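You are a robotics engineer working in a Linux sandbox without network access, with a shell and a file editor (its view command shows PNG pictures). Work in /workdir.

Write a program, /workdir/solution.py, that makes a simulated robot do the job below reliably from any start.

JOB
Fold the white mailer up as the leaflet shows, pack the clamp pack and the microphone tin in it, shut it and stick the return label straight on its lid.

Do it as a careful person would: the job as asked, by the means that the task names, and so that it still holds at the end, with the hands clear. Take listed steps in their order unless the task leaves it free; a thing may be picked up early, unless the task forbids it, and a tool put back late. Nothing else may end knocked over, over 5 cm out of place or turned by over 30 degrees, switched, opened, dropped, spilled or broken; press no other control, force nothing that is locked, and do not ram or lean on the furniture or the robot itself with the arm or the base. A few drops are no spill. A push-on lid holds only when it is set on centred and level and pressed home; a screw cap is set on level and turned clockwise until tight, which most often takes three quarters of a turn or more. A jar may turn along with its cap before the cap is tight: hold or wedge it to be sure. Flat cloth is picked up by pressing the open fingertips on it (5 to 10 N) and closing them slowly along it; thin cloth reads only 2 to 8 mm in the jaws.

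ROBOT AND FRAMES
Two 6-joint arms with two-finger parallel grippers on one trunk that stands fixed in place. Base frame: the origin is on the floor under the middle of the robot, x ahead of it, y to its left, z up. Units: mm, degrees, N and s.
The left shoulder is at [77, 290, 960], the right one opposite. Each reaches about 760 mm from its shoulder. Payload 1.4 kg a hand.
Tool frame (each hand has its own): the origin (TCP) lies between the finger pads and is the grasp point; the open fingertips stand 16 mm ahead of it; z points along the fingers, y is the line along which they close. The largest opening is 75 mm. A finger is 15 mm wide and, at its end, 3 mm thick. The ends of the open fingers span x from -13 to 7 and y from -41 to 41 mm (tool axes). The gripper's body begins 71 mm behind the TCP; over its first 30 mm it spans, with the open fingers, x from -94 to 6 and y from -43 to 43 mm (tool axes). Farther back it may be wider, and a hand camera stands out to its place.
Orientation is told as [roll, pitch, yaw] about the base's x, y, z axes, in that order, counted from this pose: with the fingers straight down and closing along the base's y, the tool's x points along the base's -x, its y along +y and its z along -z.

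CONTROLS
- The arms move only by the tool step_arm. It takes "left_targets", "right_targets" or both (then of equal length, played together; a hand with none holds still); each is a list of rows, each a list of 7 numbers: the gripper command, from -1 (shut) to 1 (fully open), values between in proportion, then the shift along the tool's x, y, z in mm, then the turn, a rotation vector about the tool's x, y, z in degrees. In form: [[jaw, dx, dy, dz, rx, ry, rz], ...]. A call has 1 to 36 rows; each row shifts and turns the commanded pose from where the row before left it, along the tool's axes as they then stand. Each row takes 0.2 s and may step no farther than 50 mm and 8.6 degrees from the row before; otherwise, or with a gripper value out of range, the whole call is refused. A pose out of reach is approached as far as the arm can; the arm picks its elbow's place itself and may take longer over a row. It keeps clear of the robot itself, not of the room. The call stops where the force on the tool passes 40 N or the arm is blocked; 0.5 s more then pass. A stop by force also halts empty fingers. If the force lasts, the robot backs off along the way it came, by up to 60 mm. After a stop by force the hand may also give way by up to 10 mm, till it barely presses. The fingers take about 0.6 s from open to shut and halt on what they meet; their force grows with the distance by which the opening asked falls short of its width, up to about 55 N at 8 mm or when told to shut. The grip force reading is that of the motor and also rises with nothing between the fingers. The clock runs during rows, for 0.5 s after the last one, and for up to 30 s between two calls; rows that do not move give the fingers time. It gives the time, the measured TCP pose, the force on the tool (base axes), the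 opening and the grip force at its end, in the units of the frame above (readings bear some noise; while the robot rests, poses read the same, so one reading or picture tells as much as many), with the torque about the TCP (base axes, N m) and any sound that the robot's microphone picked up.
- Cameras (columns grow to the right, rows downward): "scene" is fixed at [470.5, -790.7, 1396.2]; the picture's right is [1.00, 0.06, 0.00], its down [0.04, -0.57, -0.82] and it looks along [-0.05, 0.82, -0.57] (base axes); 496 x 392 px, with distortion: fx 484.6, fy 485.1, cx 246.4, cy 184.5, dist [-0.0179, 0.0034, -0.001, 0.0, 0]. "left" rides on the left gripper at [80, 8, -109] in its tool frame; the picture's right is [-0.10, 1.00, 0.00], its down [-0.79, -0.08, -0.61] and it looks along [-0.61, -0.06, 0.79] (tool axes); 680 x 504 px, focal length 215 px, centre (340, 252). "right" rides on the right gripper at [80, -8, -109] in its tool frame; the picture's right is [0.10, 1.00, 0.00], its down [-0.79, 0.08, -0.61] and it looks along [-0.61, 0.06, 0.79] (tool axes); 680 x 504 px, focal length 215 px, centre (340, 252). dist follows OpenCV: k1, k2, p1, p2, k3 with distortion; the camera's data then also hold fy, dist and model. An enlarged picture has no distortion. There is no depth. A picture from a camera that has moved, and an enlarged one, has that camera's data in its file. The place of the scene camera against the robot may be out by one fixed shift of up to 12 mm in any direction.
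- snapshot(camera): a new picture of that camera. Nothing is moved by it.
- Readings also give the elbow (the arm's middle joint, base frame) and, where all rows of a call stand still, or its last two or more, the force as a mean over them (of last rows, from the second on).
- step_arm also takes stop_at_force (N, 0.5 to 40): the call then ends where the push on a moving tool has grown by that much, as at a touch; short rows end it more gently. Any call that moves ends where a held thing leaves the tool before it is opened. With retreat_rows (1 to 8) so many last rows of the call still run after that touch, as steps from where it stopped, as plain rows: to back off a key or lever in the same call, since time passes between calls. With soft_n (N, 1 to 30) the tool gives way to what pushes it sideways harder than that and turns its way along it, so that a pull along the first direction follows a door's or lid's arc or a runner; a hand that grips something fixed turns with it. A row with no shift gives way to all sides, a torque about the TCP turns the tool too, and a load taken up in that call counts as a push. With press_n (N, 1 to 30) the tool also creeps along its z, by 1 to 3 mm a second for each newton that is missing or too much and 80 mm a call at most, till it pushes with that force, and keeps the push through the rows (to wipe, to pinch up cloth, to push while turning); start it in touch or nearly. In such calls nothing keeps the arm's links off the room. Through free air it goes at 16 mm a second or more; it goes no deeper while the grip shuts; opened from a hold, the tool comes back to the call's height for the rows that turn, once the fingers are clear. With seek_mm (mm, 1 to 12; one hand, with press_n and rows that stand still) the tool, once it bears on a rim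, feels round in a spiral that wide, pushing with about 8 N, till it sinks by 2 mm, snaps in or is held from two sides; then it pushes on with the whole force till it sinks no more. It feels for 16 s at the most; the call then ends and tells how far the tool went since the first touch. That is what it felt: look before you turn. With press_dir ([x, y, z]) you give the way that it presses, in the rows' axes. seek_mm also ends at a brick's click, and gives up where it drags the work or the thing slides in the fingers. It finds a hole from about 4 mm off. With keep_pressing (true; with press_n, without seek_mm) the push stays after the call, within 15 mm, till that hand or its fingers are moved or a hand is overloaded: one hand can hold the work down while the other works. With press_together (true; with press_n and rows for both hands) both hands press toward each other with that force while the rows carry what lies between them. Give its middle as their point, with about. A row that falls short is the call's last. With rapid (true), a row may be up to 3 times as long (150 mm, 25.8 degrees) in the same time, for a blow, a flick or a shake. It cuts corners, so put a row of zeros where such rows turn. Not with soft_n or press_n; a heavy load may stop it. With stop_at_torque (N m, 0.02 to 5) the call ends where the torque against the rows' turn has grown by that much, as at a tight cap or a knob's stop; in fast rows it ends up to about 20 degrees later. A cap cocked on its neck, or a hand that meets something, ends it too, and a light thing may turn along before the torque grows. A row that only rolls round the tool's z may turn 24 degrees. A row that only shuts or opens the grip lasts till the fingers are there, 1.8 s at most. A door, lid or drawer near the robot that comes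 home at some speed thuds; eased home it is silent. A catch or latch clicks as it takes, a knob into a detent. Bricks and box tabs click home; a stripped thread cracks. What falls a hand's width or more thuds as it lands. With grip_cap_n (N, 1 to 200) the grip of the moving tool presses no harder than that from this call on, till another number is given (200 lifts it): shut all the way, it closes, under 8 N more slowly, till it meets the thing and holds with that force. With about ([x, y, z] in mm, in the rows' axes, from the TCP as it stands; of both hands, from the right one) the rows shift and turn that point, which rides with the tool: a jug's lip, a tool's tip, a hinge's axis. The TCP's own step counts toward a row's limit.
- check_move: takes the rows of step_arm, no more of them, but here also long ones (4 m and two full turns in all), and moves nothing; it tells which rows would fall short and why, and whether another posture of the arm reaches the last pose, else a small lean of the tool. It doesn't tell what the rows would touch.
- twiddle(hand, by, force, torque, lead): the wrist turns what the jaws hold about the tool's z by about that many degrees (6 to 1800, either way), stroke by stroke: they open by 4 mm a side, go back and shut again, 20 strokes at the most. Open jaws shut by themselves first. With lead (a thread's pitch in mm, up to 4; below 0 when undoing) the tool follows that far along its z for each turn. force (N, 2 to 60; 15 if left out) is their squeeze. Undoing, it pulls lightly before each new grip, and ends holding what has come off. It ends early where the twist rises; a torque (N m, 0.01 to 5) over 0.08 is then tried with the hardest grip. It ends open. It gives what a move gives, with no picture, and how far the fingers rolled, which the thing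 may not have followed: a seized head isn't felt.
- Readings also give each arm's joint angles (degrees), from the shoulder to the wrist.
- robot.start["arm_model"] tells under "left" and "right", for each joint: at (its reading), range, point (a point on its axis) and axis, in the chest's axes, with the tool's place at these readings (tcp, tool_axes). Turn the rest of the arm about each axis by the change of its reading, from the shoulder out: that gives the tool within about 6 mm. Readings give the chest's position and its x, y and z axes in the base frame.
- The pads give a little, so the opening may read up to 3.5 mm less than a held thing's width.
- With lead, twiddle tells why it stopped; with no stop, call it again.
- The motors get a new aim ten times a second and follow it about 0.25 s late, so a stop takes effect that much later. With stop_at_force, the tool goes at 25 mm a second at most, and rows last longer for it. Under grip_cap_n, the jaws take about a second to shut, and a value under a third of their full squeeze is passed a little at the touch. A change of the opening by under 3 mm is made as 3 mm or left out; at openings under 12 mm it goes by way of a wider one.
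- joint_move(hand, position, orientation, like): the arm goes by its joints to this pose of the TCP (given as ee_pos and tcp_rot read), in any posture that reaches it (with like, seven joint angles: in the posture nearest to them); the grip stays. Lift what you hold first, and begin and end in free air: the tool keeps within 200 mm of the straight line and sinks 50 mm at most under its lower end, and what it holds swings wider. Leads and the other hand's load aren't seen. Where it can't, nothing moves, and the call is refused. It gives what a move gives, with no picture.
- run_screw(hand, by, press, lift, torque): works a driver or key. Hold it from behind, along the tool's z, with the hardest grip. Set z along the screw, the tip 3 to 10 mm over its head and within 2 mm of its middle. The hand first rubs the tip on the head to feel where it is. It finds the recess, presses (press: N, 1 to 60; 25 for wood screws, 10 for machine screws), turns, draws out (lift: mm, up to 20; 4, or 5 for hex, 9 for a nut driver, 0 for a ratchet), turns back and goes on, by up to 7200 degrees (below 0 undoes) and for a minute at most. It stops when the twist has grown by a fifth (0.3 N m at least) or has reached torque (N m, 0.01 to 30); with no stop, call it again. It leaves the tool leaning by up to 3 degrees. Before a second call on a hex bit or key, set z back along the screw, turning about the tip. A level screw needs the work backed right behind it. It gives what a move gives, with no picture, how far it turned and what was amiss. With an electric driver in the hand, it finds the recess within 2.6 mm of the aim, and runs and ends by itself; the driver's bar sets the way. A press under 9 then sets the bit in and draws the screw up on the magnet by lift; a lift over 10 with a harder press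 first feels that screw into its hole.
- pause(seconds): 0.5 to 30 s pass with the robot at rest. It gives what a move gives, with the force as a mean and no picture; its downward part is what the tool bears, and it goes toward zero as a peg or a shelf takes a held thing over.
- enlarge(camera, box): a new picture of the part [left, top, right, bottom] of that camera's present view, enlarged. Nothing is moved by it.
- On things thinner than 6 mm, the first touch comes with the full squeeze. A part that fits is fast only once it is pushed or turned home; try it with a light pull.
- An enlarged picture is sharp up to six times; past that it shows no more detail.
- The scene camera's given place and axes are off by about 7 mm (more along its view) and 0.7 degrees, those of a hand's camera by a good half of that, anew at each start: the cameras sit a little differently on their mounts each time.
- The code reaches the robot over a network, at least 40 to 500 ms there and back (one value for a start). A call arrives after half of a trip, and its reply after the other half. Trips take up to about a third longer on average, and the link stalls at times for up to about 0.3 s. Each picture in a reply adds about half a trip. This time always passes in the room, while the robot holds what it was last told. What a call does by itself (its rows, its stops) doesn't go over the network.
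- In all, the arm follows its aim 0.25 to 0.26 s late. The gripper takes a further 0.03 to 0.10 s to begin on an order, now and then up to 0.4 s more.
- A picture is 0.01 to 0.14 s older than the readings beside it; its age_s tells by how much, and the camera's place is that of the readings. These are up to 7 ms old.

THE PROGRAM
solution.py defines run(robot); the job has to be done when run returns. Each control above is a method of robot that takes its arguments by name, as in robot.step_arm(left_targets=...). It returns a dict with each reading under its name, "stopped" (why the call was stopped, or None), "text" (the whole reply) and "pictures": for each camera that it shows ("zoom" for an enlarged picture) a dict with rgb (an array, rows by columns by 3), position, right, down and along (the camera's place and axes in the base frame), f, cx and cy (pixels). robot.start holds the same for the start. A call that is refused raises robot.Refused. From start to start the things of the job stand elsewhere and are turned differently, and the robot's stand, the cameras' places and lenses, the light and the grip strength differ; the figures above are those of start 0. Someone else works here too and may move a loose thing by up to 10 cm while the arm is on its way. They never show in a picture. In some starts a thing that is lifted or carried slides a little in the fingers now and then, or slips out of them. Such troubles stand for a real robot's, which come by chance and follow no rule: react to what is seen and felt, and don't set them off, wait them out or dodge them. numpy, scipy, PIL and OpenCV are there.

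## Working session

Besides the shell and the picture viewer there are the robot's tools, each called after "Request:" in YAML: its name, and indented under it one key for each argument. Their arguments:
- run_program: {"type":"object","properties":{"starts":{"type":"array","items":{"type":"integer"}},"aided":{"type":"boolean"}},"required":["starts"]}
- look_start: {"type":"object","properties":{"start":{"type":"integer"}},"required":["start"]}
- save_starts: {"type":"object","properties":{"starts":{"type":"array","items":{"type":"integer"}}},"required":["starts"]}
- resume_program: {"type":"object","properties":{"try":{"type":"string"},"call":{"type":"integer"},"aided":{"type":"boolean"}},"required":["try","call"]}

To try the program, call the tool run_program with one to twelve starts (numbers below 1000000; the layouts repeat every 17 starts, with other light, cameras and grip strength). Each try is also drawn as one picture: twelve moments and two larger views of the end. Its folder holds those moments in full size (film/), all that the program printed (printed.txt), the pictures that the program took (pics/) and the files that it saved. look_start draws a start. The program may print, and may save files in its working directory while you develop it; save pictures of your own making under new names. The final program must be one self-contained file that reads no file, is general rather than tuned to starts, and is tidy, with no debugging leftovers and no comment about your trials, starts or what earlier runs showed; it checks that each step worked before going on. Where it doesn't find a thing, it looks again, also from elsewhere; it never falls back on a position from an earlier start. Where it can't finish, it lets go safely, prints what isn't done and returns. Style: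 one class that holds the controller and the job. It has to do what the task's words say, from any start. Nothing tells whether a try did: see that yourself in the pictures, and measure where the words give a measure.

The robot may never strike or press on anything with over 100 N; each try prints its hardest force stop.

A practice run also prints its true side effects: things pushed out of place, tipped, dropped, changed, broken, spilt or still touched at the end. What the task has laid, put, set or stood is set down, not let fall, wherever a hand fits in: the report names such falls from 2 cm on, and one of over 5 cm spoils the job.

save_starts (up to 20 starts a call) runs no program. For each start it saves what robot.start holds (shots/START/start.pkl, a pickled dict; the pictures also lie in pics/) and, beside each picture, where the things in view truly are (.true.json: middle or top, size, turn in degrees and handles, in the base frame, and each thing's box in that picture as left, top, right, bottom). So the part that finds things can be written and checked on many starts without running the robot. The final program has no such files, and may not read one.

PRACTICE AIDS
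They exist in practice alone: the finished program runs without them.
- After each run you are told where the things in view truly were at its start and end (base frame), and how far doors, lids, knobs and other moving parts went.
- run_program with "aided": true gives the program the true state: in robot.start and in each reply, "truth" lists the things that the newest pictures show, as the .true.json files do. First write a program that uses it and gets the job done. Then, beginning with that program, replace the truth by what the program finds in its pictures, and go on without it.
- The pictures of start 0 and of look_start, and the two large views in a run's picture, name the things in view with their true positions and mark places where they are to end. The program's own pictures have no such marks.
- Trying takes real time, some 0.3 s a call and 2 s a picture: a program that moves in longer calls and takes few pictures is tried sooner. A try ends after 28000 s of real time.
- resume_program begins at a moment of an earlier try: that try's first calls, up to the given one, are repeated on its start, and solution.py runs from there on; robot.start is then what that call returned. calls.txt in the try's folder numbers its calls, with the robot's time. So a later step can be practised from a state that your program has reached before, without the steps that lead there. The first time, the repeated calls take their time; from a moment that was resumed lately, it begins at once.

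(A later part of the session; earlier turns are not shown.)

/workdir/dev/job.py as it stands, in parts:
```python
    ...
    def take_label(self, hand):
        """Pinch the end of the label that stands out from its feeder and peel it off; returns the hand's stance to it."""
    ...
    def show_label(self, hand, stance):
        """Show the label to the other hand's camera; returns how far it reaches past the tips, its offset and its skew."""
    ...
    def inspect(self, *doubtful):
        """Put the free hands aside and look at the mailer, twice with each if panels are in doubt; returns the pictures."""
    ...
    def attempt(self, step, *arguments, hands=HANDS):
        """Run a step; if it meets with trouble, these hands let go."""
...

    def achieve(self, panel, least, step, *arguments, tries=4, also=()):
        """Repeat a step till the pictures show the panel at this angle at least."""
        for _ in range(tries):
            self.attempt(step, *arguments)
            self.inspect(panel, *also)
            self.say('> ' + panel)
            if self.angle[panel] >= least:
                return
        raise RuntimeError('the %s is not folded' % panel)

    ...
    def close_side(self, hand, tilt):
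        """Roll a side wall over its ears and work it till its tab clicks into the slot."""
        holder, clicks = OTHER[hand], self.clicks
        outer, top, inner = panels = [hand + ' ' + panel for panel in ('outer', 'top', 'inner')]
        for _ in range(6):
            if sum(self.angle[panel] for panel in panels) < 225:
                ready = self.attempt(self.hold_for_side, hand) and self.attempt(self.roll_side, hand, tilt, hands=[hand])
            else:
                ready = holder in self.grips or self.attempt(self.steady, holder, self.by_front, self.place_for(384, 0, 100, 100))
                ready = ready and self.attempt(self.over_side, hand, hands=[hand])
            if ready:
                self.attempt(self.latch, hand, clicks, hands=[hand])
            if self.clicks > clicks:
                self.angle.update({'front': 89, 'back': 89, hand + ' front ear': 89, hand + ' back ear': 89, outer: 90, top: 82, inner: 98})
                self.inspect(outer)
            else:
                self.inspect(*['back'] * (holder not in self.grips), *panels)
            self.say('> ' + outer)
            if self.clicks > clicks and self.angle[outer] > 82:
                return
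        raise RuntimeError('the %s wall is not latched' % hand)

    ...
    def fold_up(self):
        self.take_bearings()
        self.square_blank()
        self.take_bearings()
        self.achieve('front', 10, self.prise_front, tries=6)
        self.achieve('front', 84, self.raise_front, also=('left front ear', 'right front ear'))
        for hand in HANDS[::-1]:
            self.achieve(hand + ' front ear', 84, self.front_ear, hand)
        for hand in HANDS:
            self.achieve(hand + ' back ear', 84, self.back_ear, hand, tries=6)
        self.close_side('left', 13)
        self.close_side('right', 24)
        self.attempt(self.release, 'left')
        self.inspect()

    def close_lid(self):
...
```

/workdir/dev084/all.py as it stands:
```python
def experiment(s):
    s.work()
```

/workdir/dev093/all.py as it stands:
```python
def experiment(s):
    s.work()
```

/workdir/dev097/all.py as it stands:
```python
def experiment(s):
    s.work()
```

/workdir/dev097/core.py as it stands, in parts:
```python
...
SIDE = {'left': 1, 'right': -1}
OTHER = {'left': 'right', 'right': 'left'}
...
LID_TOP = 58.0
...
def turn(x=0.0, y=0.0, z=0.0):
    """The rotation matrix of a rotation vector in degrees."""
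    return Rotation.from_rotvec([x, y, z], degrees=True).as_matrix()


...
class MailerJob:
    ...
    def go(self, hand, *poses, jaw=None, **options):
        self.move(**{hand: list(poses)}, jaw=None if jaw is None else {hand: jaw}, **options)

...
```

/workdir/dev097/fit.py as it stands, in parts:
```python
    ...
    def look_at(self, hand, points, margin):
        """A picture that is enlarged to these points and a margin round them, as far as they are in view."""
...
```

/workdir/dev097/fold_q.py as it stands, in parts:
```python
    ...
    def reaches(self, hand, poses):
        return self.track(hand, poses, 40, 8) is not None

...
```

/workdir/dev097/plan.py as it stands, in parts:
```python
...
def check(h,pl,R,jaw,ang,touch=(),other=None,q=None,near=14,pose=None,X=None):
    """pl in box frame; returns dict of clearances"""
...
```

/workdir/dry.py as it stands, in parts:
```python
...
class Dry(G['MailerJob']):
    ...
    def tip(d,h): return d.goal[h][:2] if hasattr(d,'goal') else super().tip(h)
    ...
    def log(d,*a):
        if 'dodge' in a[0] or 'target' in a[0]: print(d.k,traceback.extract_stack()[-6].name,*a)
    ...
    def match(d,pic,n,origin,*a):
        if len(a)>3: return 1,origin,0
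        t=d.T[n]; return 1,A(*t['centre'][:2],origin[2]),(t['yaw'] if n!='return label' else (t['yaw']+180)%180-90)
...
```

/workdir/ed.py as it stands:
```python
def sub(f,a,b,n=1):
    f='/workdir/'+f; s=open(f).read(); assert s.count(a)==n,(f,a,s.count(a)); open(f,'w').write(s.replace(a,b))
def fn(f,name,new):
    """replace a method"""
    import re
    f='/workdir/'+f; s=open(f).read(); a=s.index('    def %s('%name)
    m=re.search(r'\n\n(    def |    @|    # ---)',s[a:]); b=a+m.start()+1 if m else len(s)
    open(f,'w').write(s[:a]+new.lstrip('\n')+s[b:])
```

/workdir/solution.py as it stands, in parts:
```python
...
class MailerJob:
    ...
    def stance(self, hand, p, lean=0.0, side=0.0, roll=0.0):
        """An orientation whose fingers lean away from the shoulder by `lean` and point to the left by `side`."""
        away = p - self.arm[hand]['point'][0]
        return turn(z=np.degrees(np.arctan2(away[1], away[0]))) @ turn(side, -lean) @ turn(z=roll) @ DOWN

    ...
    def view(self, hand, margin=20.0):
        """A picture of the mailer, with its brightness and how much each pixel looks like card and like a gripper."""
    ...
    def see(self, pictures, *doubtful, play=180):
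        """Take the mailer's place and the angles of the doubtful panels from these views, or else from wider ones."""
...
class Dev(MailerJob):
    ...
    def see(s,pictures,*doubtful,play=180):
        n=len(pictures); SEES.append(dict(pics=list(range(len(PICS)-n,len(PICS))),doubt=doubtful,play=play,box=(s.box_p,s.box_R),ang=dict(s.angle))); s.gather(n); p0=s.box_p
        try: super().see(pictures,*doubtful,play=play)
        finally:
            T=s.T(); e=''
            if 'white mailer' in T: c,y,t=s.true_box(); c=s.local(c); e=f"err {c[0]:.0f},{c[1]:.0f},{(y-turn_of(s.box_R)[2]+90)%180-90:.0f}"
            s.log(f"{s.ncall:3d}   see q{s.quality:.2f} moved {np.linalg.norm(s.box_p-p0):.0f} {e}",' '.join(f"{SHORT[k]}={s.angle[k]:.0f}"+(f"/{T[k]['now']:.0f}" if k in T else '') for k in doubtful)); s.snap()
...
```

```bash
cd /workdir && cat dev/see.py dev/things.py dev/devtools.py
```

```text
    # ---------------------------------------------------------------- the table from above

    def tones(self, picture):
        """The picture's colours as shares of the card's, and where it shows card and where wood."""
        rgb = cv2.GaussianBlur(picture['rgb'].astype(np.float32), (0, 0), 0.8) / self.white[picture['camera']]
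        coolness = (rgb[..., 2] + 0.02) / (rgb[..., 0] + 0.02)
        return rgb, (rgb.min(2) > 0.5) & (coolness > 0.75), coolness < 0.55

    def from_above(self, picture, image, height=0.0):
        """What an image of this picture's size shows of each cell of the map, at a height above the table."""
        return np.nan_to_num(self.sample(image.astype(np.float32), self.project(picture, MAP + height * UP)))

    @staticmethod
    def stencil(outline, size):
        """How much of each cell of a square lies inside an outline about its middle."""
        cells = np.zeros((8 * size + 4, 8 * size + 4), np.float32)
        cv2.fillPoly(cells, [np.round(4 * (outline[:, ::-1] + size) + 1.5).astype(np.int32)], 1)
        return cv2.resize(cells, None, fx=0.25, fy=0.25, interpolation=cv2.INTER_AREA)

    def find_blank(self, pictures):
        """Find the flat blank anywhere on the table; returns how well it matches, 1 being a perfect match."""
        votes = seen = 0
        for picture in pictures:
            _, card, wood = self.tones(picture)
            votes, seen = votes + self.from_above(picture, 1.0 * card - wood), seen + self.from_above(picture, card | wood)
        size, best = 100, -1.0
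        votes = np.pad(votes / np.maximum(seen, 1), size)
        for yaw in range(-180, 180, 3):
            inside = self.stencil(OUTLINE @ turn(z=yaw)[:2, :2].T / CELL, size)
            around = cv2.dilate(inside, np.ones((21, 21), np.uint8)) - inside
            match = cv2.matchTemplate(votes, np.float32(inside / inside.sum() - around / around.sum()) / 2, cv2.TM_CCORR)
            if match.max() > best:
                best, self.box_p, self.box_R = match.max(), MAP[np.unravel_index(match.argmax(), match.shape)], turn(z=yaw)
        return best

    def survey(self, pictures):
        """Map how far each spot of the table is from its edges and from other things than the flat blank."""
        blank = OUTLINE @ self.box_R[:2, :2].T + self.box_p[:2] - MAP[0, 0, :2]
        free = cv2.fillPoly(np.zeros(MAP.shape[:2], np.uint8), [np.int32(blank[:, ::-1] / CELL)], 1)
        free |= sum(self.from_above(picture, self.tones(picture)[2]) for picture in pictures) > 0.5
        free = cv2.morphologyEx(free, cv2.MORPH_CLOSE, np.ones((3, 3), np.uint8))
        _, parts, sizes, _ = cv2.connectedComponentsWithStats(1 - free)
        free[sizes[parts, cv2.CC_STAT_AREA] < 150] = 1
        _, parts, sizes, _ = cv2.connectedComponentsWithStats(cv2.morphologyEx(free, cv2.MORPH_OPEN, np.ones((19, 19), np.uint8)))
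        free = parts == 1 + sizes[1:, cv2.CC_STAT_AREA].argmax()
        self.room = CELL * (distance_transform_edt(free) - distance_transform_edt(~free))

    def room_at(self, spots):
        cells = np.clip(np.round((spots - MAP[0, 0, :2]) / CELL).astype(int), 0, np.array(self.room.shape) - 1)
        return self.room[cells[..., 0], cells[..., 1]]

    def place_for(self, x, y, back=261, left=206, right=206, hand=()):
        """The place nearest to (x, y) with room for the blank, as far as it extends to each side, and for a hand at these spots."""
        places = np.stack(np.meshgrid(np.arange(306, x + 16, CELL), y + np.arange(-75, 76, CELL)), -1).reshape(-1, 2)
        rim = self.rim_points(np.clip(OUTLINE, [-25, -right], [back, left]))[0]
        spots = np.vstack([rim, *hand])
        wanted = np.r_[np.where((np.abs(rim[:, 1]) > 100), 26, 12), [14] * len(hand)]
        cost = (np.maximum(wanted - self.room_at(places[:, None] + spots), 0) ** 2).sum(1) / 30
        cost += 0.15 * np.linalg.norm((places - [x, y]) * [1.5, 1], axis=1) + 0.5 * np.maximum(345 - places[:, 0], 0)
        return np.r_[places[cost.argmin()], TABLE]

    def route(self, target, swing):
        """Places and turns of the blank on the way to a target that keeps it clearest of other things."""
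        yaw, rim = turn_of(self.box_R)[2], self.rim_points(OUTLINE)[0]
        s = np.linspace(0, 1, int(max(np.linalg.norm(target - self.box_p) / 8, abs(swing) / 3)) + 2)[:, None]
        routes = [[(self.box_p + [x, y, 0] * (target - self.box_p), turn(z=yaw - w * swing)) for x, y, w in s + s * (1 - s) * haste]
                  for haste in product((0, 1, -1), repeat=3)]
        return min(routes, key=lambda route: sum(np.maximum(8 - self.room_at(p[:2] + rim @ R[:2, :2].T), 0).max() ** 2 for p, R in route))

    def locate_blank(self):
        """Find the flat blank from the parked hands, or else from farther out."""
        for x in (0, 120):
            for h in HANDS:
                p, R = self.park(h)
                self.go(h, (p + [x, 0, 0], turn(y=-x / 6) @ R), jaw=0, step=40, rest=1)
                self.anchor(h)
            match = self.find_blank([self.look(camera) for camera in (*HANDS, 'scene')])
            self.log('blank', match, self.box_p, turn_of(self.box_R)[2])
            if match > 0.45:
                return self.see([self.view(h) for h in HANDS]) if self.views else None
        raise RuntimeError('the blank is not to be seen')

    # ---------------------------------------------------------------- the things and the label

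    def match(self, picture, name, origin, extent, cell, yaws, axes=np.eye(3)):
        """Find a thing's outline on a plane, within `extent` of its origin; returns the score, the middle and the turn."""
        outline, tint = THINGS[name]
        size = int((np.linalg.norm(outline, axis=1).max() + 10) / cell)
        steps = cell * np.arange(-size - extent // cell, size + extent // cell + 1)
        grid = origin + steps[:, None, None] * axes[:, 0] + steps[:, None] * axes[:, 1]
        rgb = self.sample(self.tones(picture)[0], self.project(picture, grid))

        def directions(image):
            along, across = np.gradient(cv2.GaussianBlur(image, (0, 0), 0.8), axis=(0, 1))
            return (along + 1j * across) ** 2

        slope = np.nan_to_num(directions(np.log(rgb + 0.1)))
        slope = slope.sum(2) / (np.abs(slope).sum(2) + 0.003)
        features = np.nan_to_num(np.dstack([slope.real, slope.imag, np.clip(rgb @ tint, 0, 1)])).astype(np.float32)
        best = (-1.0, origin, 0.0)
        for yaw in yaws:
            inside = self.stencil(outline @ turn(z=yaw)[:2, :2].T / cell, size)
            around = cv2.dilate(inside, np.ones((2 * int(4 / cell) + 1,) * 2)) - inside
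            rim = directions(inside) / np.abs(directions(inside)).sum()
            pattern = np.dstack([rim.real, rim.imag, inside / inside.sum() - 0.7 * around / around.sum()]).astype(np.float32)
            scores = cv2.matchTemplate(features, pattern, cv2.TM_CCORR) / 2
            if scores.max() > best[0]:
                best = scores.max(), grid[size:, size:][np.unravel_index(scores.argmax(), scores.shape)], yaw
        return best

    def find(self, hand, name, top):
        """Look for a thing from above, from one place after another; returns the middle of its top, its turn and the picture."""
        for x, y, lean in ((400, 310, 20), (490, 310, 32), (310, 330, 8), (430, 420, 22), (420, 235, 26)):
            self.go(hand, (np.array([x, SIDE[hand] * y, top + 135]), turn(y=-lean) @ DOWN), jaw=0, rest=1)
            picture = self.look(hand)
            score, p, yaw = self.match(picture, name, np.array([440, SIDE[hand] * 260, top]), 290, 2, range(0, 180, 4))
            self.log('   find', name, '%.2f' % score, p, yaw)
            if score > 0.6:
                return p, yaw, picture
        raise RuntimeError('the %s is not to be seen' % name)

    def refind(self, hand, name, p, yaw):
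        """The place of a thing, and by how much its turn was misjudged, from a hand that is about to take it."""
        score, near, turned = self.match(self.look_at(hand, p, 75), name, p, 20, 1, yaw + np.arange(-10, 11))
        self.log('   refind', '%.2f' % score, near - p, turned - yaw)
        if score < 0.5 or np.linalg.norm(near - p) > 15:
            raise RuntimeError('the %s has been moved' % name)
        return near, turned - yaw

    def find_label(self, hand):
        """The middle of the label and its turn, counted along it toward the feeder, which is cooler in colour than the table."""
        p, yaw, picture = self.find(hand, 'return label', LABEL_TOP)
        patch = np.stack(np.meshgrid(np.linspace(65, 95, 5), np.linspace(-40, 40, 9), 0), -1)[:, :, 0]

        def warmth(angle):
            red, _, blue = self.sample(self.tones(picture)[0], self.project(picture, p + patch @ turn(z=angle).T)).T
            return np.nan_to_num((red - blue) / (red + blue + 0.05), nan=0.12).mean()

        self.log('   warmth', warmth(yaw), warmth(yaw - 180))
        return p, min((yaw, yaw - 180), key=warmth)

    def is_packed(self, name, pictures):
        score, p, _ = max((self.match(picture, name, self.at(0, 0, 20), 60, 1.5, range(0, 180, 6)) for picture in pictures),
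                          key=lambda found: found[0])
        self.log('   packed', name, '%.2f' % score, self.local(p))
        return score > 0.42 and (np.abs(self.local(p)[:2]) < (35, 60)).all()

import pickle, base64, zlib, time
np.set_printoptions(precision=1, suppress=True, linewidth=200)
SHORT={'front':'F','back':'B','lid':'lid','flap':'flap','left front ear':'LFe','right front ear':'RFe','left back ear':'LBe','right back ear':'RBe','left outer':'Lo','right outer':'Ro','left top':'Lt','right top':'Rt','left inner':'Li','right inner':'Ri','left wing':'Lw','right wing':'Rw'}
HIST=[]; SEES=[]; MATCHES=[]; SNAP={}; PICS=[]; LINES=[]
def plain(k): return k.replace('white mailer ','').replace(' wall top',' top').replace(' wall','').replace('tuck ','').replace('lid wing','wing')
class Dev(MailerJob):
    quality=0
    def __init__(s, robot):
        s.ncall=0; s.tag=''; s.known={}
        class W:
            def __getattr__(w, n):
                a=getattr(robot,n)
                if n in ('start','Refused'): return a
                def f(**k):
                    s.ncall+=1; r=a(**k)
                    if r.get('truth') is not None: s.truth=r['truth']
                    for line in r['text'].split('\n'):
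                        if n!='check_move' and any(x in line for x in ('sound','heard','click','stopped','reach','thud')): s.log('   !',s.ncall,line[:130])
                    return r
                return f
        st=dict(robot.start)
        if 'arm_model' not in st or 'left' not in st.get('pictures',{}) or st['time']>0:
            s.robot=W(); s.state=st; s.truth=st.get('truth'); return
        super().__init__(W()); s.truth=st.get('truth')
    def log(s,*a): LINES.append(' '.join(str(x) for x in a))
    def on_look(s, camera, picture, reply):
        pic={k:v for k,v in picture.items() if k!='rgb'}; pic['jpg']=cv2.imencode('.jpg',picture['rgb'][...,::-1],[cv2.IMWRITE_JPEG_QUALITY,96,cv2.IMWRITE_JPEG_SAMPLING_FACTOR,cv2.IMWRITE_JPEG_SAMPLING_FACTOR_444])[1]
        import sys as _s; f=_s._getframe(); names=[]
        while f: names.append(f.f_code.co_name); f=f.f_back
        s.tag=' '.join([n for n in names if n not in ('on_look','look','look_at','view','<listcomp>','<genexpr>')][:2][::-1])
        PICS.append(dict(tag=s.tag,call=s.ncall,cam=camera,pic=pic,truth=reply.get('truth'),box=(s.box_p,s.box_R),tips={h:s.tip(h) for h in HANDS},jaw={h:s.state[h+'_grip_width'] for h in HANDS},q={h:s.joints(h) for h in HANDS},ang=dict(s.angle),gauge=getattr(s,'gauge',None),grips=list(s.grips)))
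    def move(s,*a,**k):
        try: super().move(*a,**k)
        finally:
            s.snap(); HIST.append(dict(call=s.ncall,r=None,cmd=dict(s.command),goal=dict(s.goal),state={k:v for k,v in s.state.items() if k not in ('pictures','truth')}))
    def T(s): return {plain(t['name']):t for t in s.truth or []}
    def ang(s):
        T=s.T(); o=' '.join(f"{v}={T[k]['now']:.0f}" for k,v in SHORT.items() if k in T and abs(T[k]['now'])>0.6)
        if 'white mailer' in T: c,y,t=s.true_box(); c=s.local(c); o+=f" |box {c[0]:.0f},{c[1]:.0f},{c[2]:.0f} y{(y-turn_of(s.box_R)[2]+90)%180-90:.0f} t{t}"
        return o
    def say(s, tag, *hands):
        o=f'{s.ncall:3d} {tag}'
        for h in hands:
            f=lambda a,d=0:','.join(f'{x:.{d}f}' for x in a); t=s.local(s.tip(h)[0])
            o+=f" {h[0].upper()}({f(t)}) d({f(s.local(s.goal[h][0])-t)}) r({f(s.box_R.T@turn_of(s.goal[h][1]@s.tip(h)[1].T))}) F({f(s.box_R.T@s.force(h))}) w{s.state[h+'_grip_width']:.0f}"
        if tag[0]=='>': o+=f' @{s.box_p[0]:.0f},{s.box_p[1]:.0f},{turn_of(s.box_R)[2]:.0f}'
        s.log(o,s.ang()); s.snap()
    def peek(s,h):
        if getattr(s,'peeking',0):
            u,v=s.project(s.lens['scene'],s.tip(h)[0]+A(25,0,-5)); s.look('scene',(max(u-62,0),v-49,max(u-62,0)+124,v+49)); s.gather(1); t=s.T().get('return label')
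            if t: s.log('   label from tip',s.gauged(t['centre'])-s.tip(h)[0],t['yaw'],t['tilt'])
    def zoom(s, P, half, cam='scene'): return s.look_at(cam,P,half) if cam!='scene' else s.look('scene')
    def gauged(s,p): g=getattr(s,'gauge',(0,A(0,0,0))); return turn(z=g[0])@np.array(p,float)+g[1]
    def true_box(s):
        m=s.T()['white mailer']; return s.gauged(m['centre']),m['yaw']+90+getattr(s,'gauge',(0,))[0],m['tilt']
    def calibrate(s):
        super().calibrate(); T={}
        for p in PICS[-3:]: T.update({t['name']:t for t in p['truth'] or []})
        if 'white mailer' in T:
            m=T['white mailer']; d=(turn_of(s.box_R)[2]-m['yaw']-90+90)%180-90; s.gauge=(d,np.r_[(s.box_p-turn(z=d)@np.array(m['centre']))[:2],0]); s.log('gauge %.1f'%d,s.box_p[:2]-m['centre'][:2])
        s.roomz=zlib.compress(np.clip(s.room,-99,99).astype(np.int8).tobytes()); s.snap()
    def gather(s,n):
        T={}
        for p in PICS[-n:]: T.update({plain(t['name']):t for t in p['truth'] or []})
        s.truth=list(T.values()) or s.truth
    def see(s,pictures,*doubtful,play=180):
        n=len(pictures); SEES.append(dict(pics=list(range(len(PICS)-n,len(PICS))),doubt=doubtful,play=play,box=(s.box_p,s.box_R),ang=dict(s.angle))); s.gather(n); p0=s.box_p
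        try: super().see(pictures,*doubtful,play=play)
        finally:
            T=s.T(); e=''
            if 'white mailer' in T: c,y,t=s.true_box(); c=s.local(c); e=f"err {c[0]:.0f},{c[1]:.0f},{(y-turn_of(s.box_R)[2]+90)%180-90:.0f}"
            s.log(f"{s.ncall:3d}   see q{s.quality:.2f} moved {np.linalg.norm(s.box_p-p0):.0f} {e}",' '.join(f"{SHORT[k]}={s.angle[k]:.0f}"+(f"/{T[k]['now']:.0f}" if k in T else '') for k in doubtful)); s.snap()
    def match(s,picture,name,*a):
        r=super().match(picture,name,*a); k=[i for i,p in enumerate(PICS) if p['pic']['p'] is picture['p']]
        MATCHES.append((k[-1] if k else None,name,a,r)); t=k and {t['name']:t for t in PICS[k[-1]]['truth'] or []}.get(name)
        if t: s.log(f"{s.ncall:3d}   match {name} {r[0]:.2f} err",s.box_R.T@(r[1]-s.gauged(t['centre'])),'true yaw %.0f tilt %.0f'%(t['yaw']+s.gauge[0]-turn_of(s.box_R)[2],t['tilt']))
        return r
    def force(s,h): return np.array(s.state[h+'_ft_force'])
    def snap(s):
        d={k:v for k,v in s.__dict__.items() if k not in ('robot','state','truth','views','room','roomz','rim','carries')}
        d['grips']={h:getattr(b,'__name__','by_ear') for h,b in s.grips.items()}
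        d['state']={k:v for k,v in s.state.items() if k not in ('pictures','truth','arm_model')}
        SNAP[s.ncall]=(zlib.compress(pickle.dumps(d)),getattr(s,'roomz',None))
    def restore(s,mark):
        d,s.roomz=mark; s.__dict__.update(pickle.loads(zlib.decompress(d))); s.views=[]; s.rim=s.blank_edges(); s.carries=np.array([[s.hangs_on(b,a) for b in PANELS] for a in PANELS])
        s.grips={h:getattr(s,b) for h,b in s.grips.items()}
        if s.roomz: s.room=np.frombuffer(zlib.decompress(s.roomz),np.int8).reshape(MAP.shape[:2]).astype(float)
def run(robot):
    s=Dev(robot)
    try:
        if MARK: s.restore(pickle.loads(base64.b64decode(MARK)))
        experiment(s)
    except Exception as e:
        import traceback; s.log('ERR',e,[f'{f.name}:{f.lineno}' for f in traceback.extract_tb(e.__traceback__)][2:])
    finally:
        pickle.dump((PICS,s.white,SEES,MATCHES),open('log.pkl','wb')); pickle.dump(SNAP,open('snap.pkl','wb')); pickle.dump((HIST,s.arm),open('hist.pkl','wb')); open('lines.txt','w').write('\n'.join(LINES)+'\n')
def sd(a): return np.sin(np.radians(a))
def cd(a): return np.cos(np.radians(a))
A=lambda *a: np.array(a,float)
```

```bash
cd /workdir && cat dev/fit.py; grep "stance\|held\|length" runs/100_*/lines.txt; cat sumr.py
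```

```text
    # ---------------------------------------------------------------- the mailer as it is folded

    def hangs_on(self, panel, other):
        return panel is not None and (panel == other or self.hangs_on(PANELS[panel][0], other))

    def frame(self, panel, angles):
        """The turn and shift that take a panel of the flat blank to its place at these crease angles."""
        parent, crease, out, _ = PANELS[panel]
        if parent is None:
            return np.eye(3), np.zeros(3)
        R, t = self.frame(parent, angles)
        M, c = turn(*(angles.get(panel, 0) * np.cross(np.r_[out, 0], UP))), np.r_[crease, CARD / 2]
        return R @ M, t + R @ (c - M @ c)

    def blank_edges(self):
        """Points on the panels' edges: place, outward normal, panel, and the panel whose crease it is (0 for a cut edge)."""
        rows = []
        for k, (name, panel) in enumerate(PANELS.items()):
            for p, n in zip(*self.rim_points(np.array(panel[3]), 5)):
                creases = [j for j, (other, (parent, at, out, _)) in enumerate(PANELS.items())
                           if name in (other, parent) and abs(n @ out) > 0.9 and abs((p - at) @ out) < 2]
                rows.append((np.r_[p, CARD / 2], np.r_[n, 0], k, creases[0] if creases else 0))
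        return [np.array(column) for column in zip(*rows)]

    def frames(self, angles):
        """The turns and shifts that take the panels of the flat blank to their places in the room."""
        turns, shifts = zip(*[self.frame(panel, angles) for panel in PANELS])
        return self.box_R @ np.array(turns), np.array(shifts) @ self.box_R.T + self.box_p

    def edges(self, picture, angles):
        """The edges of the faces that a picture should show: places, directions across them, weights and panels."""
        flat, normal, panel, crease = self.rim
        turns, shifts = self.frames(angles)
        bend = np.radians([angles[name] for name in PANELS])[crease]
        P, out = np.einsum('nij,nj->ni', turns[panel], flat) + shifts[panel], np.einsum('nij,nj->ni', turns[panel], normal)
        face, ray = turns[panel, :, 2], P - picture['p']
        ray /= np.linalg.norm(ray, axis=1)[:, None]
        shown = ((crease == 0) | (np.abs(bend) > 0.5)) & (ray @ picture['R'][:, 2] > 0.2)
        for k, (M, t, (_, _, _, outline)) in enumerate(zip(turns, shifts, PANELS.values())):
            eye, Q = (picture['p'] - t) @ M - CARD / 2 * UP, (P - 2 * out - t) @ M - CARD / 2 * UP
            pierced = Q[:, :2] + (eye[:2] - Q[:, :2]) * (Q[:, 2:] / (Q[:, 2:] - eye[2]))
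            sides = (np.roll(outline, -1, 0) - outline) @ [[0, -1], [1, 0]]
            shown &= ~((Q[:, 2] * np.sign(eye[2]) < -0.3) & (pierced @ sides.T < (sides * outline).sum(1)).all(1))
        toward = -np.sign((face * ray).sum(1))[:, None] * CARD / 2
        P = P + toward * (face - out * np.tan(np.clip(bend, -1.6, 1.6) / 2)[:, None])
        across = np.cross(np.cross(face, out), ray)
        weight = np.linalg.norm(across, axis=1) + 1e-9
        across *= (np.sign((across * out).sum(1)) / weight)[:, None]
        weight *= np.minimum(np.abs((face * ray).sum(1)) / 0.3, 1)
        return P[shown], across[shown], weight[shown], panel[shown]

    def contrast(self, picture, P, across, reach):
        """How much each edge point looks like an edge of card at each offset across it, and whether it is in sight."""
        offsets = np.arange(-reach - 1.5, reach + 1.51, 0.5)
        strip = self.sample(picture['tones'], self.project(picture, P[:, None] + offsets[:, None] * across[:, None]))
        level, card, dark = np.moveaxis(np.nan_to_num(strip), 2, 0)
        step = np.abs(np.nan_to_num(strip[:, 1:-5, 0] - strip[:, 5:-1, 0]))
        middle = len(offsets) // 2
        sight = np.isfinite(strip[:, middle, 0]) * (1 - dark[:, middle - 4])
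        return offsets[3:-3], step / (step + 0.15) * card[:, :-6] * (1 - dark[:, 6:]), sight

    def agreement(self, pictures, angles, ignored=()):
        """The sum of the evidence for the edges that the pictures should show, and the number of those."""
        total = count = 0
        for picture in pictures:
            P, across, weight, panel = self.edges(picture, angles)
            if len(P):
                _, edge, sight = self.contrast(picture, P, across, 1.5)
                weight = weight * sight * ~np.isin(panel, ignored)
                total, count = total + weight @ (edge.max(1) - 0.35), count + weight.sum()
        return total, count

    def refine(self, pictures, reaches, loose, ignored):
        """Fit the mailer's place and creases, and the cameras' poses within their play, to the edges in the pictures."""
        names = list(PANELS)
        doubt = np.r_[30, 30, 15, [20 if name in loose else 3 for name in names], ([2.5] * 3 + [0.6] * 3) * len(pictures)]
        moved = np.zeros(len(doubt))
        for reach in reaches:
            turns, shifts = self.frames(self.angle)
            rows, misses, weights = [np.zeros((0, len(doubt)))], [[]], [[]]
            for i, picture in enumerate(pictures):
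                P, across, weight, panel = self.edges(picture, self.angle)
                if not len(P):
                    continue
                offsets, edge, _ = self.contrast(picture, P, across, reach)
                peak = (edge >= np.roll(edge, 1, 1)) & (edge >= np.roll(edge, -1, 1)) & (np.abs(offsets) < reach)
                edge = edge * peak * np.exp(-0.5 * (offsets / reach) ** 2)
                J = np.zeros((len(P), len(doubt)))
                J[:, :2], J[:, 2] = across[:, :2], np.radians(np.cross(P - self.box_p, across)[:, 2])
                for k, (_, crease, out, _) in enumerate(PANELS.values()):
                    moment = np.cross(P - turns[k] @ np.r_[crease, CARD / 2] - shifts[k], across)
                    J[:, 3 + k] = np.radians(moment @ turns[k] @ np.cross(np.r_[out, 0], UP)) * self.carries[k, panel]
                J[:, 3 + len(names) + 6 * i:][:, :6] = -np.c_[across, np.radians(np.cross(P - picture['p'], across))]
                rows.append(J)
                misses.append(offsets[edge.argmax(1)])
                weights.append(weight * np.maximum(edge.max(1) - 0.2, 0) * ~np.isin(panel, ignored))
            J, miss, weight, step = np.vstack(rows), np.concatenate(misses), np.concatenate(weights), 0 * moved
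            for scale in (reach, reach / 2, reach / 4, reach / 4):
                w = weight / (1 + ((miss - J @ step) / scale) ** 2) / max(1, reach / 2) ** 2
                step = np.linalg.solve(J.T @ (J * w[:, None]) + np.diag(doubt ** -2), J.T @ (w * miss) - moved / doubt ** 2)
            moved += step
            self.box_p, self.box_R = self.box_p + np.r_[step[:2], 0], turn(z=step[2]) @ self.box_R
            self.angle = {name: self.angle[name] + d for name, d in zip(names, step[3:])}
            for picture, d in zip(pictures, step[3 + len(names):].reshape(-1, 6)):
                picture['p'], picture['R'] = picture['p'] + d[:3], turn(*d[3:]) @ picture['R']

    def beyond(self, panels):
        """The numbers of these panels and of all that hang on them."""
        return np.flatnonzero(self.carries[[list(PANELS).index(panel) for panel in panels]].any(0))

    def likeliest(self, pictures, angles, panels, play):
        """The sets of angles that agree best with the pictures when these panels are turned by up to `play`, with their scores."""
        panel, *rest = panels
        tried = [{**angles, panel: a} for a in range(-60 if 'ear' in panel else -15, 160 if panel == 'flap' else 109, 3)
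                 if abs(a - angles[panel]) <= play]
        scores = np.array([self.agreement(pictures, trial, self.beyond(rest))[0] for trial in tried])
        peaks = [k for k in np.argsort(-scores) if scores[k] == scores[max(k - 4, 0):k + 5].max()]
        if not rest:
            return [(scores[k], tried[k]) for k in peaks[:2]]
        found = [self.likeliest(pictures, tried[k], rest, play)[0] for k in peaks[:3 if self.hangs_on(rest[0], panel) else 1]]
        return sorted(found, key=itemgetter(0), reverse=True)

    def fit(self, pictures, doubtful, play, box_p, box_R, coarse=(20, 14, 10, 6, 4, 3)):
        """Fit the mailer's place and the doubtful panels to the pictures, from this pose; returns the agreement and the outcome."""
        known, outcomes = (self.box_p, self.box_R, self.angle), []
        pictures, self.box_p, self.box_R = [dict(picture) for picture in pictures], box_p, box_R
        self.refine(pictures, coarse, (), self.beyond(doubtful))
        place = self.box_p, self.box_R
        for _, self.angle in self.likeliest(pictures, self.angle, doubtful, play) if doubtful else [(0, self.angle)]:
            views, (self.box_p, self.box_R) = [dict(picture) for picture in pictures], place
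            for reaches in ((5, 3, 2, 2), (12, 8, 5, 3, 2, 2))[:1 + bool(doubtful)]:
                self.refine(views, reaches, doubtful, ())
                total, count = self.agreement(views, self.angle)
                angles = {**known[2], **{panel: self.angle[panel] for panel in ('front', 'back', *doubtful)}}
                outcomes.append((total, total / max(count, 30), self.box_p, self.box_R, angles))
        self.box_p, self.box_R, self.angle = known
        return max(outcomes, key=itemgetter(0))[1:]

    def search(self, pictures, doubtful):
        """Poses all round the mailer's last one that put its edges between card and wood, the best first."""
        shifts = np.stack(np.meshgrid(np.arange(-130, 131, 10), np.arange(-130, 131, 10), 0), -1).reshape(-1, 1, 3)
        views = [(picture, np.float32(self.tones(picture)[2]), *self.edges(picture, self.angle)) for picture in pictures]
        found = []
        for yaw in range(-48, 49, 6):
            score = np.zeros(len(shifts))
            for (picture, wood, P, across, weight, panel), (offset, worth) in product(views, ((-6, -2), (6, 1))):
                if len(P):
                    places = (P + offset * across - self.box_p) @ turn(z=yaw).T + self.box_p + shifts
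                    seen = np.nan_to_num(self.sample(wood, self.project(picture, places)), nan=0.5)
                    score += worth * seen @ (weight * ~np.isin(panel, self.beyond(doubtful)))
            found.append((score.max(), self.box_p + shifts[score.argmax(), 0], turn(z=yaw) @ self.box_R))
        return [pose[1:] for pose in sorted(found, key=lambda pose: -pose[0])[:4]]

    def look_at(self, hand, points, margin):
        """A picture that is enlarged to these points and a margin round them, as far as they are in view."""
        view = dict(self.lens[hand])
        view['p'], view['R'] = self.camera(hand)
        size = view['size']
        uv = np.clip(self.project(view, np.vstack([points + margin * way for way in np.r_[np.eye(3), -np.eye(3)]])), 0, size)
        half = size / 2 * np.clip((np.ptp(uv, axis=0) / size).max(), 0.2, 1)
        middle = np.clip((uv.min(0) + uv.max(0)) / 2, half, size - half)
        return self.look(hand, np.r_[middle - half, middle + half])

    def view(self, hand, margin=20.0):
        """A picture of the mailer, with its brightness and how much each pixel looks like card and like a gripper."""
        corners = [np.c_[panel[3], np.zeros(len(panel[3]))] @ R.T + t for panel, R, t in zip(PANELS.values(), *self.frames(self.angle))]
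        picture = self.look_at(hand, np.vstack(corners), margin)
        rgb = self.tones(picture)[0]
        cool, bright = np.clip(((rgb[..., 2] + 0.02) / (rgb[..., 0] + 0.02) - 0.55) / 0.2, 0, 1), np.clip((rgb[..., 0] - 0.2) / 0.08, 0, 1)
        picture['tones'] = np.dstack([np.log(rgb[..., 2] + 0.1), cool * bright, cv2.erode(cool * (1 - bright), np.ones((5, 5)))])
        return picture

    def see(self, pictures, *doubtful, play=180):
        """Take the mailer's place and the angles of the doubtful panels from these views, or else from wider ones."""
        start = doubtful, play, self.box_p, self.box_R
        best = self.fit(pictures, *start)
        if len(pictures) == 1 or best[0] < 0.3:
            best = max(best, self.fit(pictures, *start, coarse=()), key=itemgetter(0))
        if best[0] < 0.2:
            self.log('   poor fit %.2f' % best[0])
            wide = [self.view(h, 150) for h in HANDS if any(picture['camera'] == h for picture in pictures)]
            other = max((self.fit(wide, doubtful, play, *pose) for pose in self.search(wide, doubtful)), key=itemgetter(0))
            best = other if other[0] > best[0] + 0.05 else best
        self.quality = best[0]  # dev
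        if best[0] < 0.06:
            raise RuntimeError('the mailer does not look as it should')
        self.box_p, self.box_R, self.angle = best[1:]

    def confirm(self, *hands):
        """Make sure, just before the mailer is touched, that it still lies where it was seen."""
        p, R = self.box_p, self.box_R
        self.see([self.view(h) for h in hands])
        if np.linalg.norm(self.box_p - p) > 10 or abs(turn_of(R.T @ self.box_R)[2]) > 5:
            raise RuntimeError('the mailer has been moved')
runs/100_start163/lines.txt:   stance 22 0 10
runs/100_start163/lines.txt:   held 0.47 -70 28.000000000000018 -2.999999999999939 -1
runs/100_start163/lines.txt:length 70.54809268369083 -2.5108757052251747
runs/100_start166/lines.txt:   stance 45 16 10
runs/100_start166/lines.txt:   held 0.35 -70 30.0 -14.999999999999986 -2
runs/100_start166/lines.txt:length 73.00521726111039 -13.943877504211393
runs/100_start168/lines.txt:   stance 30 8 10
runs/100_start168/lines.txt:   held 0.39 -70 24.00000000000001 -8.000000000000002 -3
runs/100_start168/lines.txt:length 66.88579648405333 -6.73297332820594
runs/100_start169/lines.txt:   stance 30 0 10
runs/100_start169/lines.txt:   held 0.47 -70 28.000000000000007 -4.999999999999943 -2
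runs/100_start169/lines.txt:length 70.65744064004718 -4.019768227425394
import sys,glob,re
# sumr.py RUN : one compact report per start
for d in sorted(glob.glob('/workdir/runs/'+sys.argv[1]+'*'),key=lambda d:int(d.split('start')[-1])):
    try: L=open(d+'/lines.txt').read().split('\n')
    except Exception as e: print(d,'no log'); continue
    k=int(d.split('start')[-1]); out=[]; seq=[]; q=[]
    for l in L:
        m=re.match(r'\s*(\d+) > ([a-z ]+)@',l)
        if m: seq.append(''.join(w[0] for w in m.group(2).split()).upper() if ' ' in m.group(2).strip() else m.group(2).strip()); continue
        m=re.search(r'(\d+)   see q([\d.]+) moved (\d+) err (-?\d+),(-?\d+),(-?\d+)(.*)',l)
        if m:
            q.append(float(m.group(2))); bad=[x for x in re.findall(r'(\w+)=(-?\d+)/(-?\d+)',m.group(7)) if abs(int(x[1])-int(x[2]))>8]
            if max(abs(int(m.group(4))),abs(int(m.group(5))))>5 or abs(int(m.group(6)))>3 or bad: out.append(l.strip()[:110])
        elif re.search('trouble|STOP|ERR|thud|crack',l): out.append(re.sub(r' [LR]\(.*','',l.strip()).replace('out of reach, approached as far as the arm can','short').replace('; the commanded pose is now the measured one','')[:170])
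        elif re.search('on lid|packed|held|dodge',l) and '!' not in l: out.append(l.strip()[:90])
    print(f'== {k} (layout {k%17})',' '.join(seq),'| minq %.2f'%min(q or [0]),'| last call',([re.match(r'\s*(\d+) ',l).group(1) for l in L if re.match(r'\s*(\d+) ',l)] or ['?'])[-1])
    for o in out: print('   ',o)
```

```bash
cd /workdir && cat ed.py && python3 - <<'E'
from ed import *
fn('dev/job.py','show_label','''    def show_label(self, hand, stance):
        """Show the label to the other hand's camera; returns how far it reaches past the tips, its offset and its skew."""
        R = self.box_R @ stance
        self.go(hand, self.pose((-10, SIDE[hand] * 150, 170), R))
        sheet = self.box_R @ turn(y=-45) @ np.array([[0, 0, 1], [0, 1, 0], [-1, 0, 0]])
        for roll in (-70, -55, -40, 0):
            pose = self.pose((-12, SIDE[hand] * 15, LID_TOP + 100), turn(*(roll * -sheet[:, 0])) @ R)
            if self.reaches(hand, [pose]):
                self.go(hand, pose, rest=1)
                p, shown = self.tip(hand)
                axes = shown @ R.T @ sheet
                picture = self.look_at(OTHER[hand], p + 30 * axes[:, 0], 85)
                score, middle, skew = self.match(picture, 'return label', p + 30 * axes[:, 0], 25, 1, range(-25, 26), axes)
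                along, across, _ = turn(z=-skew) @ ((middle - p) @ axes)
                self.log('   held %.2f %d %.0f %.0f %d' % (score, roll, along, across, skew))
                if score > 0.27:
                    return along + 42.5, across, turn(*(-skew * sheet[:, 2])) @ R
        raise RuntimeError('the label is not in the fingers')
''')
E
grep -n "def show_label" -A22 dev/job.py | head -30; (time python3 dry.py 0,10 5) 2>&1 | tail -20
```

```text
def sub(f,a,b,n=1):
    f='/workdir/'+f; s=open(f).read(); assert s.count(a)==n,(f,a,s.count(a)); open(f,'w').write(s.replace(a,b))
def fn(f,name,new):
    """replace a method"""
    import re
    f='/workdir/'+f; s=open(f).read(); a=s.index('    def %s('%name)
    m=re.search(r'\n\n(    def |    @|    # ---)',s[a:]); b=a+m.start()+1 if m else len(s)
    open(f,'w').write(s[:a]+new.lstrip('\n')+s[b:])
107:    def show_label(self, hand, stance):
108-        """Show the label to the other hand's camera; returns how far it reaches past the tips, its offset and its skew."""
109-        R = self.box_R @ stance
110-        self.go(hand, self.pose((-10, SIDE[hand] * 150, 170), R))
111-        sheet = self.box_R @ turn(y=-45) @ np.array([[0, 0, 1], [0, 1, 0], [-1, 0, 0]])
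112-        for roll in (-70, -55, -40, 0):
113-            pose = self.pose((-12, SIDE[hand] * 15, LID_TOP + 100), turn(*(roll * -sheet[:, 0])) @ R)
114-            if self.reaches(hand, [pose]):
115-                self.go(hand, pose, rest=1)
116-                p, shown = self.tip(hand)
117-                axes = shown @ R.T @ sheet
118-                picture = self.look_at(OTHER[hand], p + 30 * axes[:, 0], 85)
119-                score, middle, skew = self.match(picture, 'return label', p + 30 * axes[:, 0], 25, 1, range(-25, 26), axes)
120-                along, across, _ = turn(z=-skew) @ ((middle - p) @ axes)
121-                self.log('   held %.2f %d %.0f %.0f %d' % (score, roll, along, across, skew))
122-                if score > 0.27:
123-                    return along + 42.5, across, turn(*(-skew * sheet[:, 2])) @ R
124-        raise RuntimeError('the label is not in the fingers')
125-
126-    def stick_label(self, hand):
127-        """Lay the label on the lid from its far end, hold it there with the other hand and let go."""
128-        other = OTHER[hand]
129-        length, v, R = self.show_label(hand, self.take_label(hand))
back_ear crease_ear:1087 larm 0:1 10:1
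back_ear crease_ear:1087 rarm 0:1 10:1
crease_flap over_flap:1684 l:Lo 0:2 10:2
crease_flap crease:1229 rarm 0:-2 10:-2
crease_flap crease:1231 rarm 0:-2 10:-2
shut back_up:1259 l:Lo 0:-5 10:-5
fold_flap guide:317 r:flap 0:-6 10:-6
lead_in guide:317 r:lid 0:-0 10:-0
press_lid lift:900 l:lid 0:-1 10:-1
prise_front prise:956 rboard 10:5
back_ear crease_ear:1082 rfeeder 10:3
back_ear crease_ear:1083 rfeeder 10:-2
back_ear fold_ear:1068 rfeeder 10:4
roll_side raise_side:1153 lboard 10:4
close_side roll_side:1174 lboard 10:4
close_side latch:1666 lboard 10:5

real	0m11.402s
user	0m11.462s
sys	0m0.124s
```

```bash
cd /workdir && python3 - <<'E'
from ed import *
sub('dev/job.py',"""        \"\"\"Show the label to the other hand's camera; returns how far it reaches past the tips, its offset and its skew.\"\"\"""","""        \"\"\"Show the label to the other hand's camera; returns how far it reaches past the tips, its offset and a truer stance.\"\"\"""")
sub('dev/job.py',"return along + 42.5, across, turn(*(-skew * sheet[:, 2])) @ R","return along + 42.5, across, self.box_R.T @ turn(*(-skew * sheet[:, 2])) @ R")
sub('dev/job.py',"""        length, v, R = self.show_label(hand, self.take_label(hand))
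        self.go(hand, self.pose((-12, 0, LID_TOP + 90), R), rest=1)
        self.see([self.view(other)])
        slopes = np.radians([65, 48, 35, 20, 6])
""","""        length, v, stance = self.show_label(hand, self.take_label(hand))
        self.go(hand, self.pose((-12, 0, LID_TOP + 90), self.box_R @ stance), rest=1)
        self.see([self.view(other)])
        R, slopes = self.box_R @ stance, np.radians([65, 48, 35, 20, 6])
""")
sub('dev/job.py',"""    def achieve(self, panel""","""    def check(self, *doubtful):
        \"\"\"Look at these panels; if the mailer cannot be made out, let go of it and look again with both hands.\"\"\"
        if not self.attempt(self.inspect, *doubtful):
            self.inspect(*doubtful)

    def achieve(self, panel""")
sub('dev/job.py',"""            self.inspect(panel, *also)
""","""            self.check(panel, *also)
""")
sub('dev/job.py',"""                self.inspect(outer)
            else:
                self.inspect(*['back'] * (holder not in self.grips), *panels)""","""                self.check(outer)
            else:
                self.check(*['back'] * (holder not in self.grips), *panels)""")
sub('dev/job.py',"""        self.attempt(self.release, 'left')
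        self.inspect()
""","""        self.attempt(self.release, 'left')
        self.check()
""")
E
python3 mk.py dev/all.py && wc -l solution.py
```

```text
1853 solution.py
```

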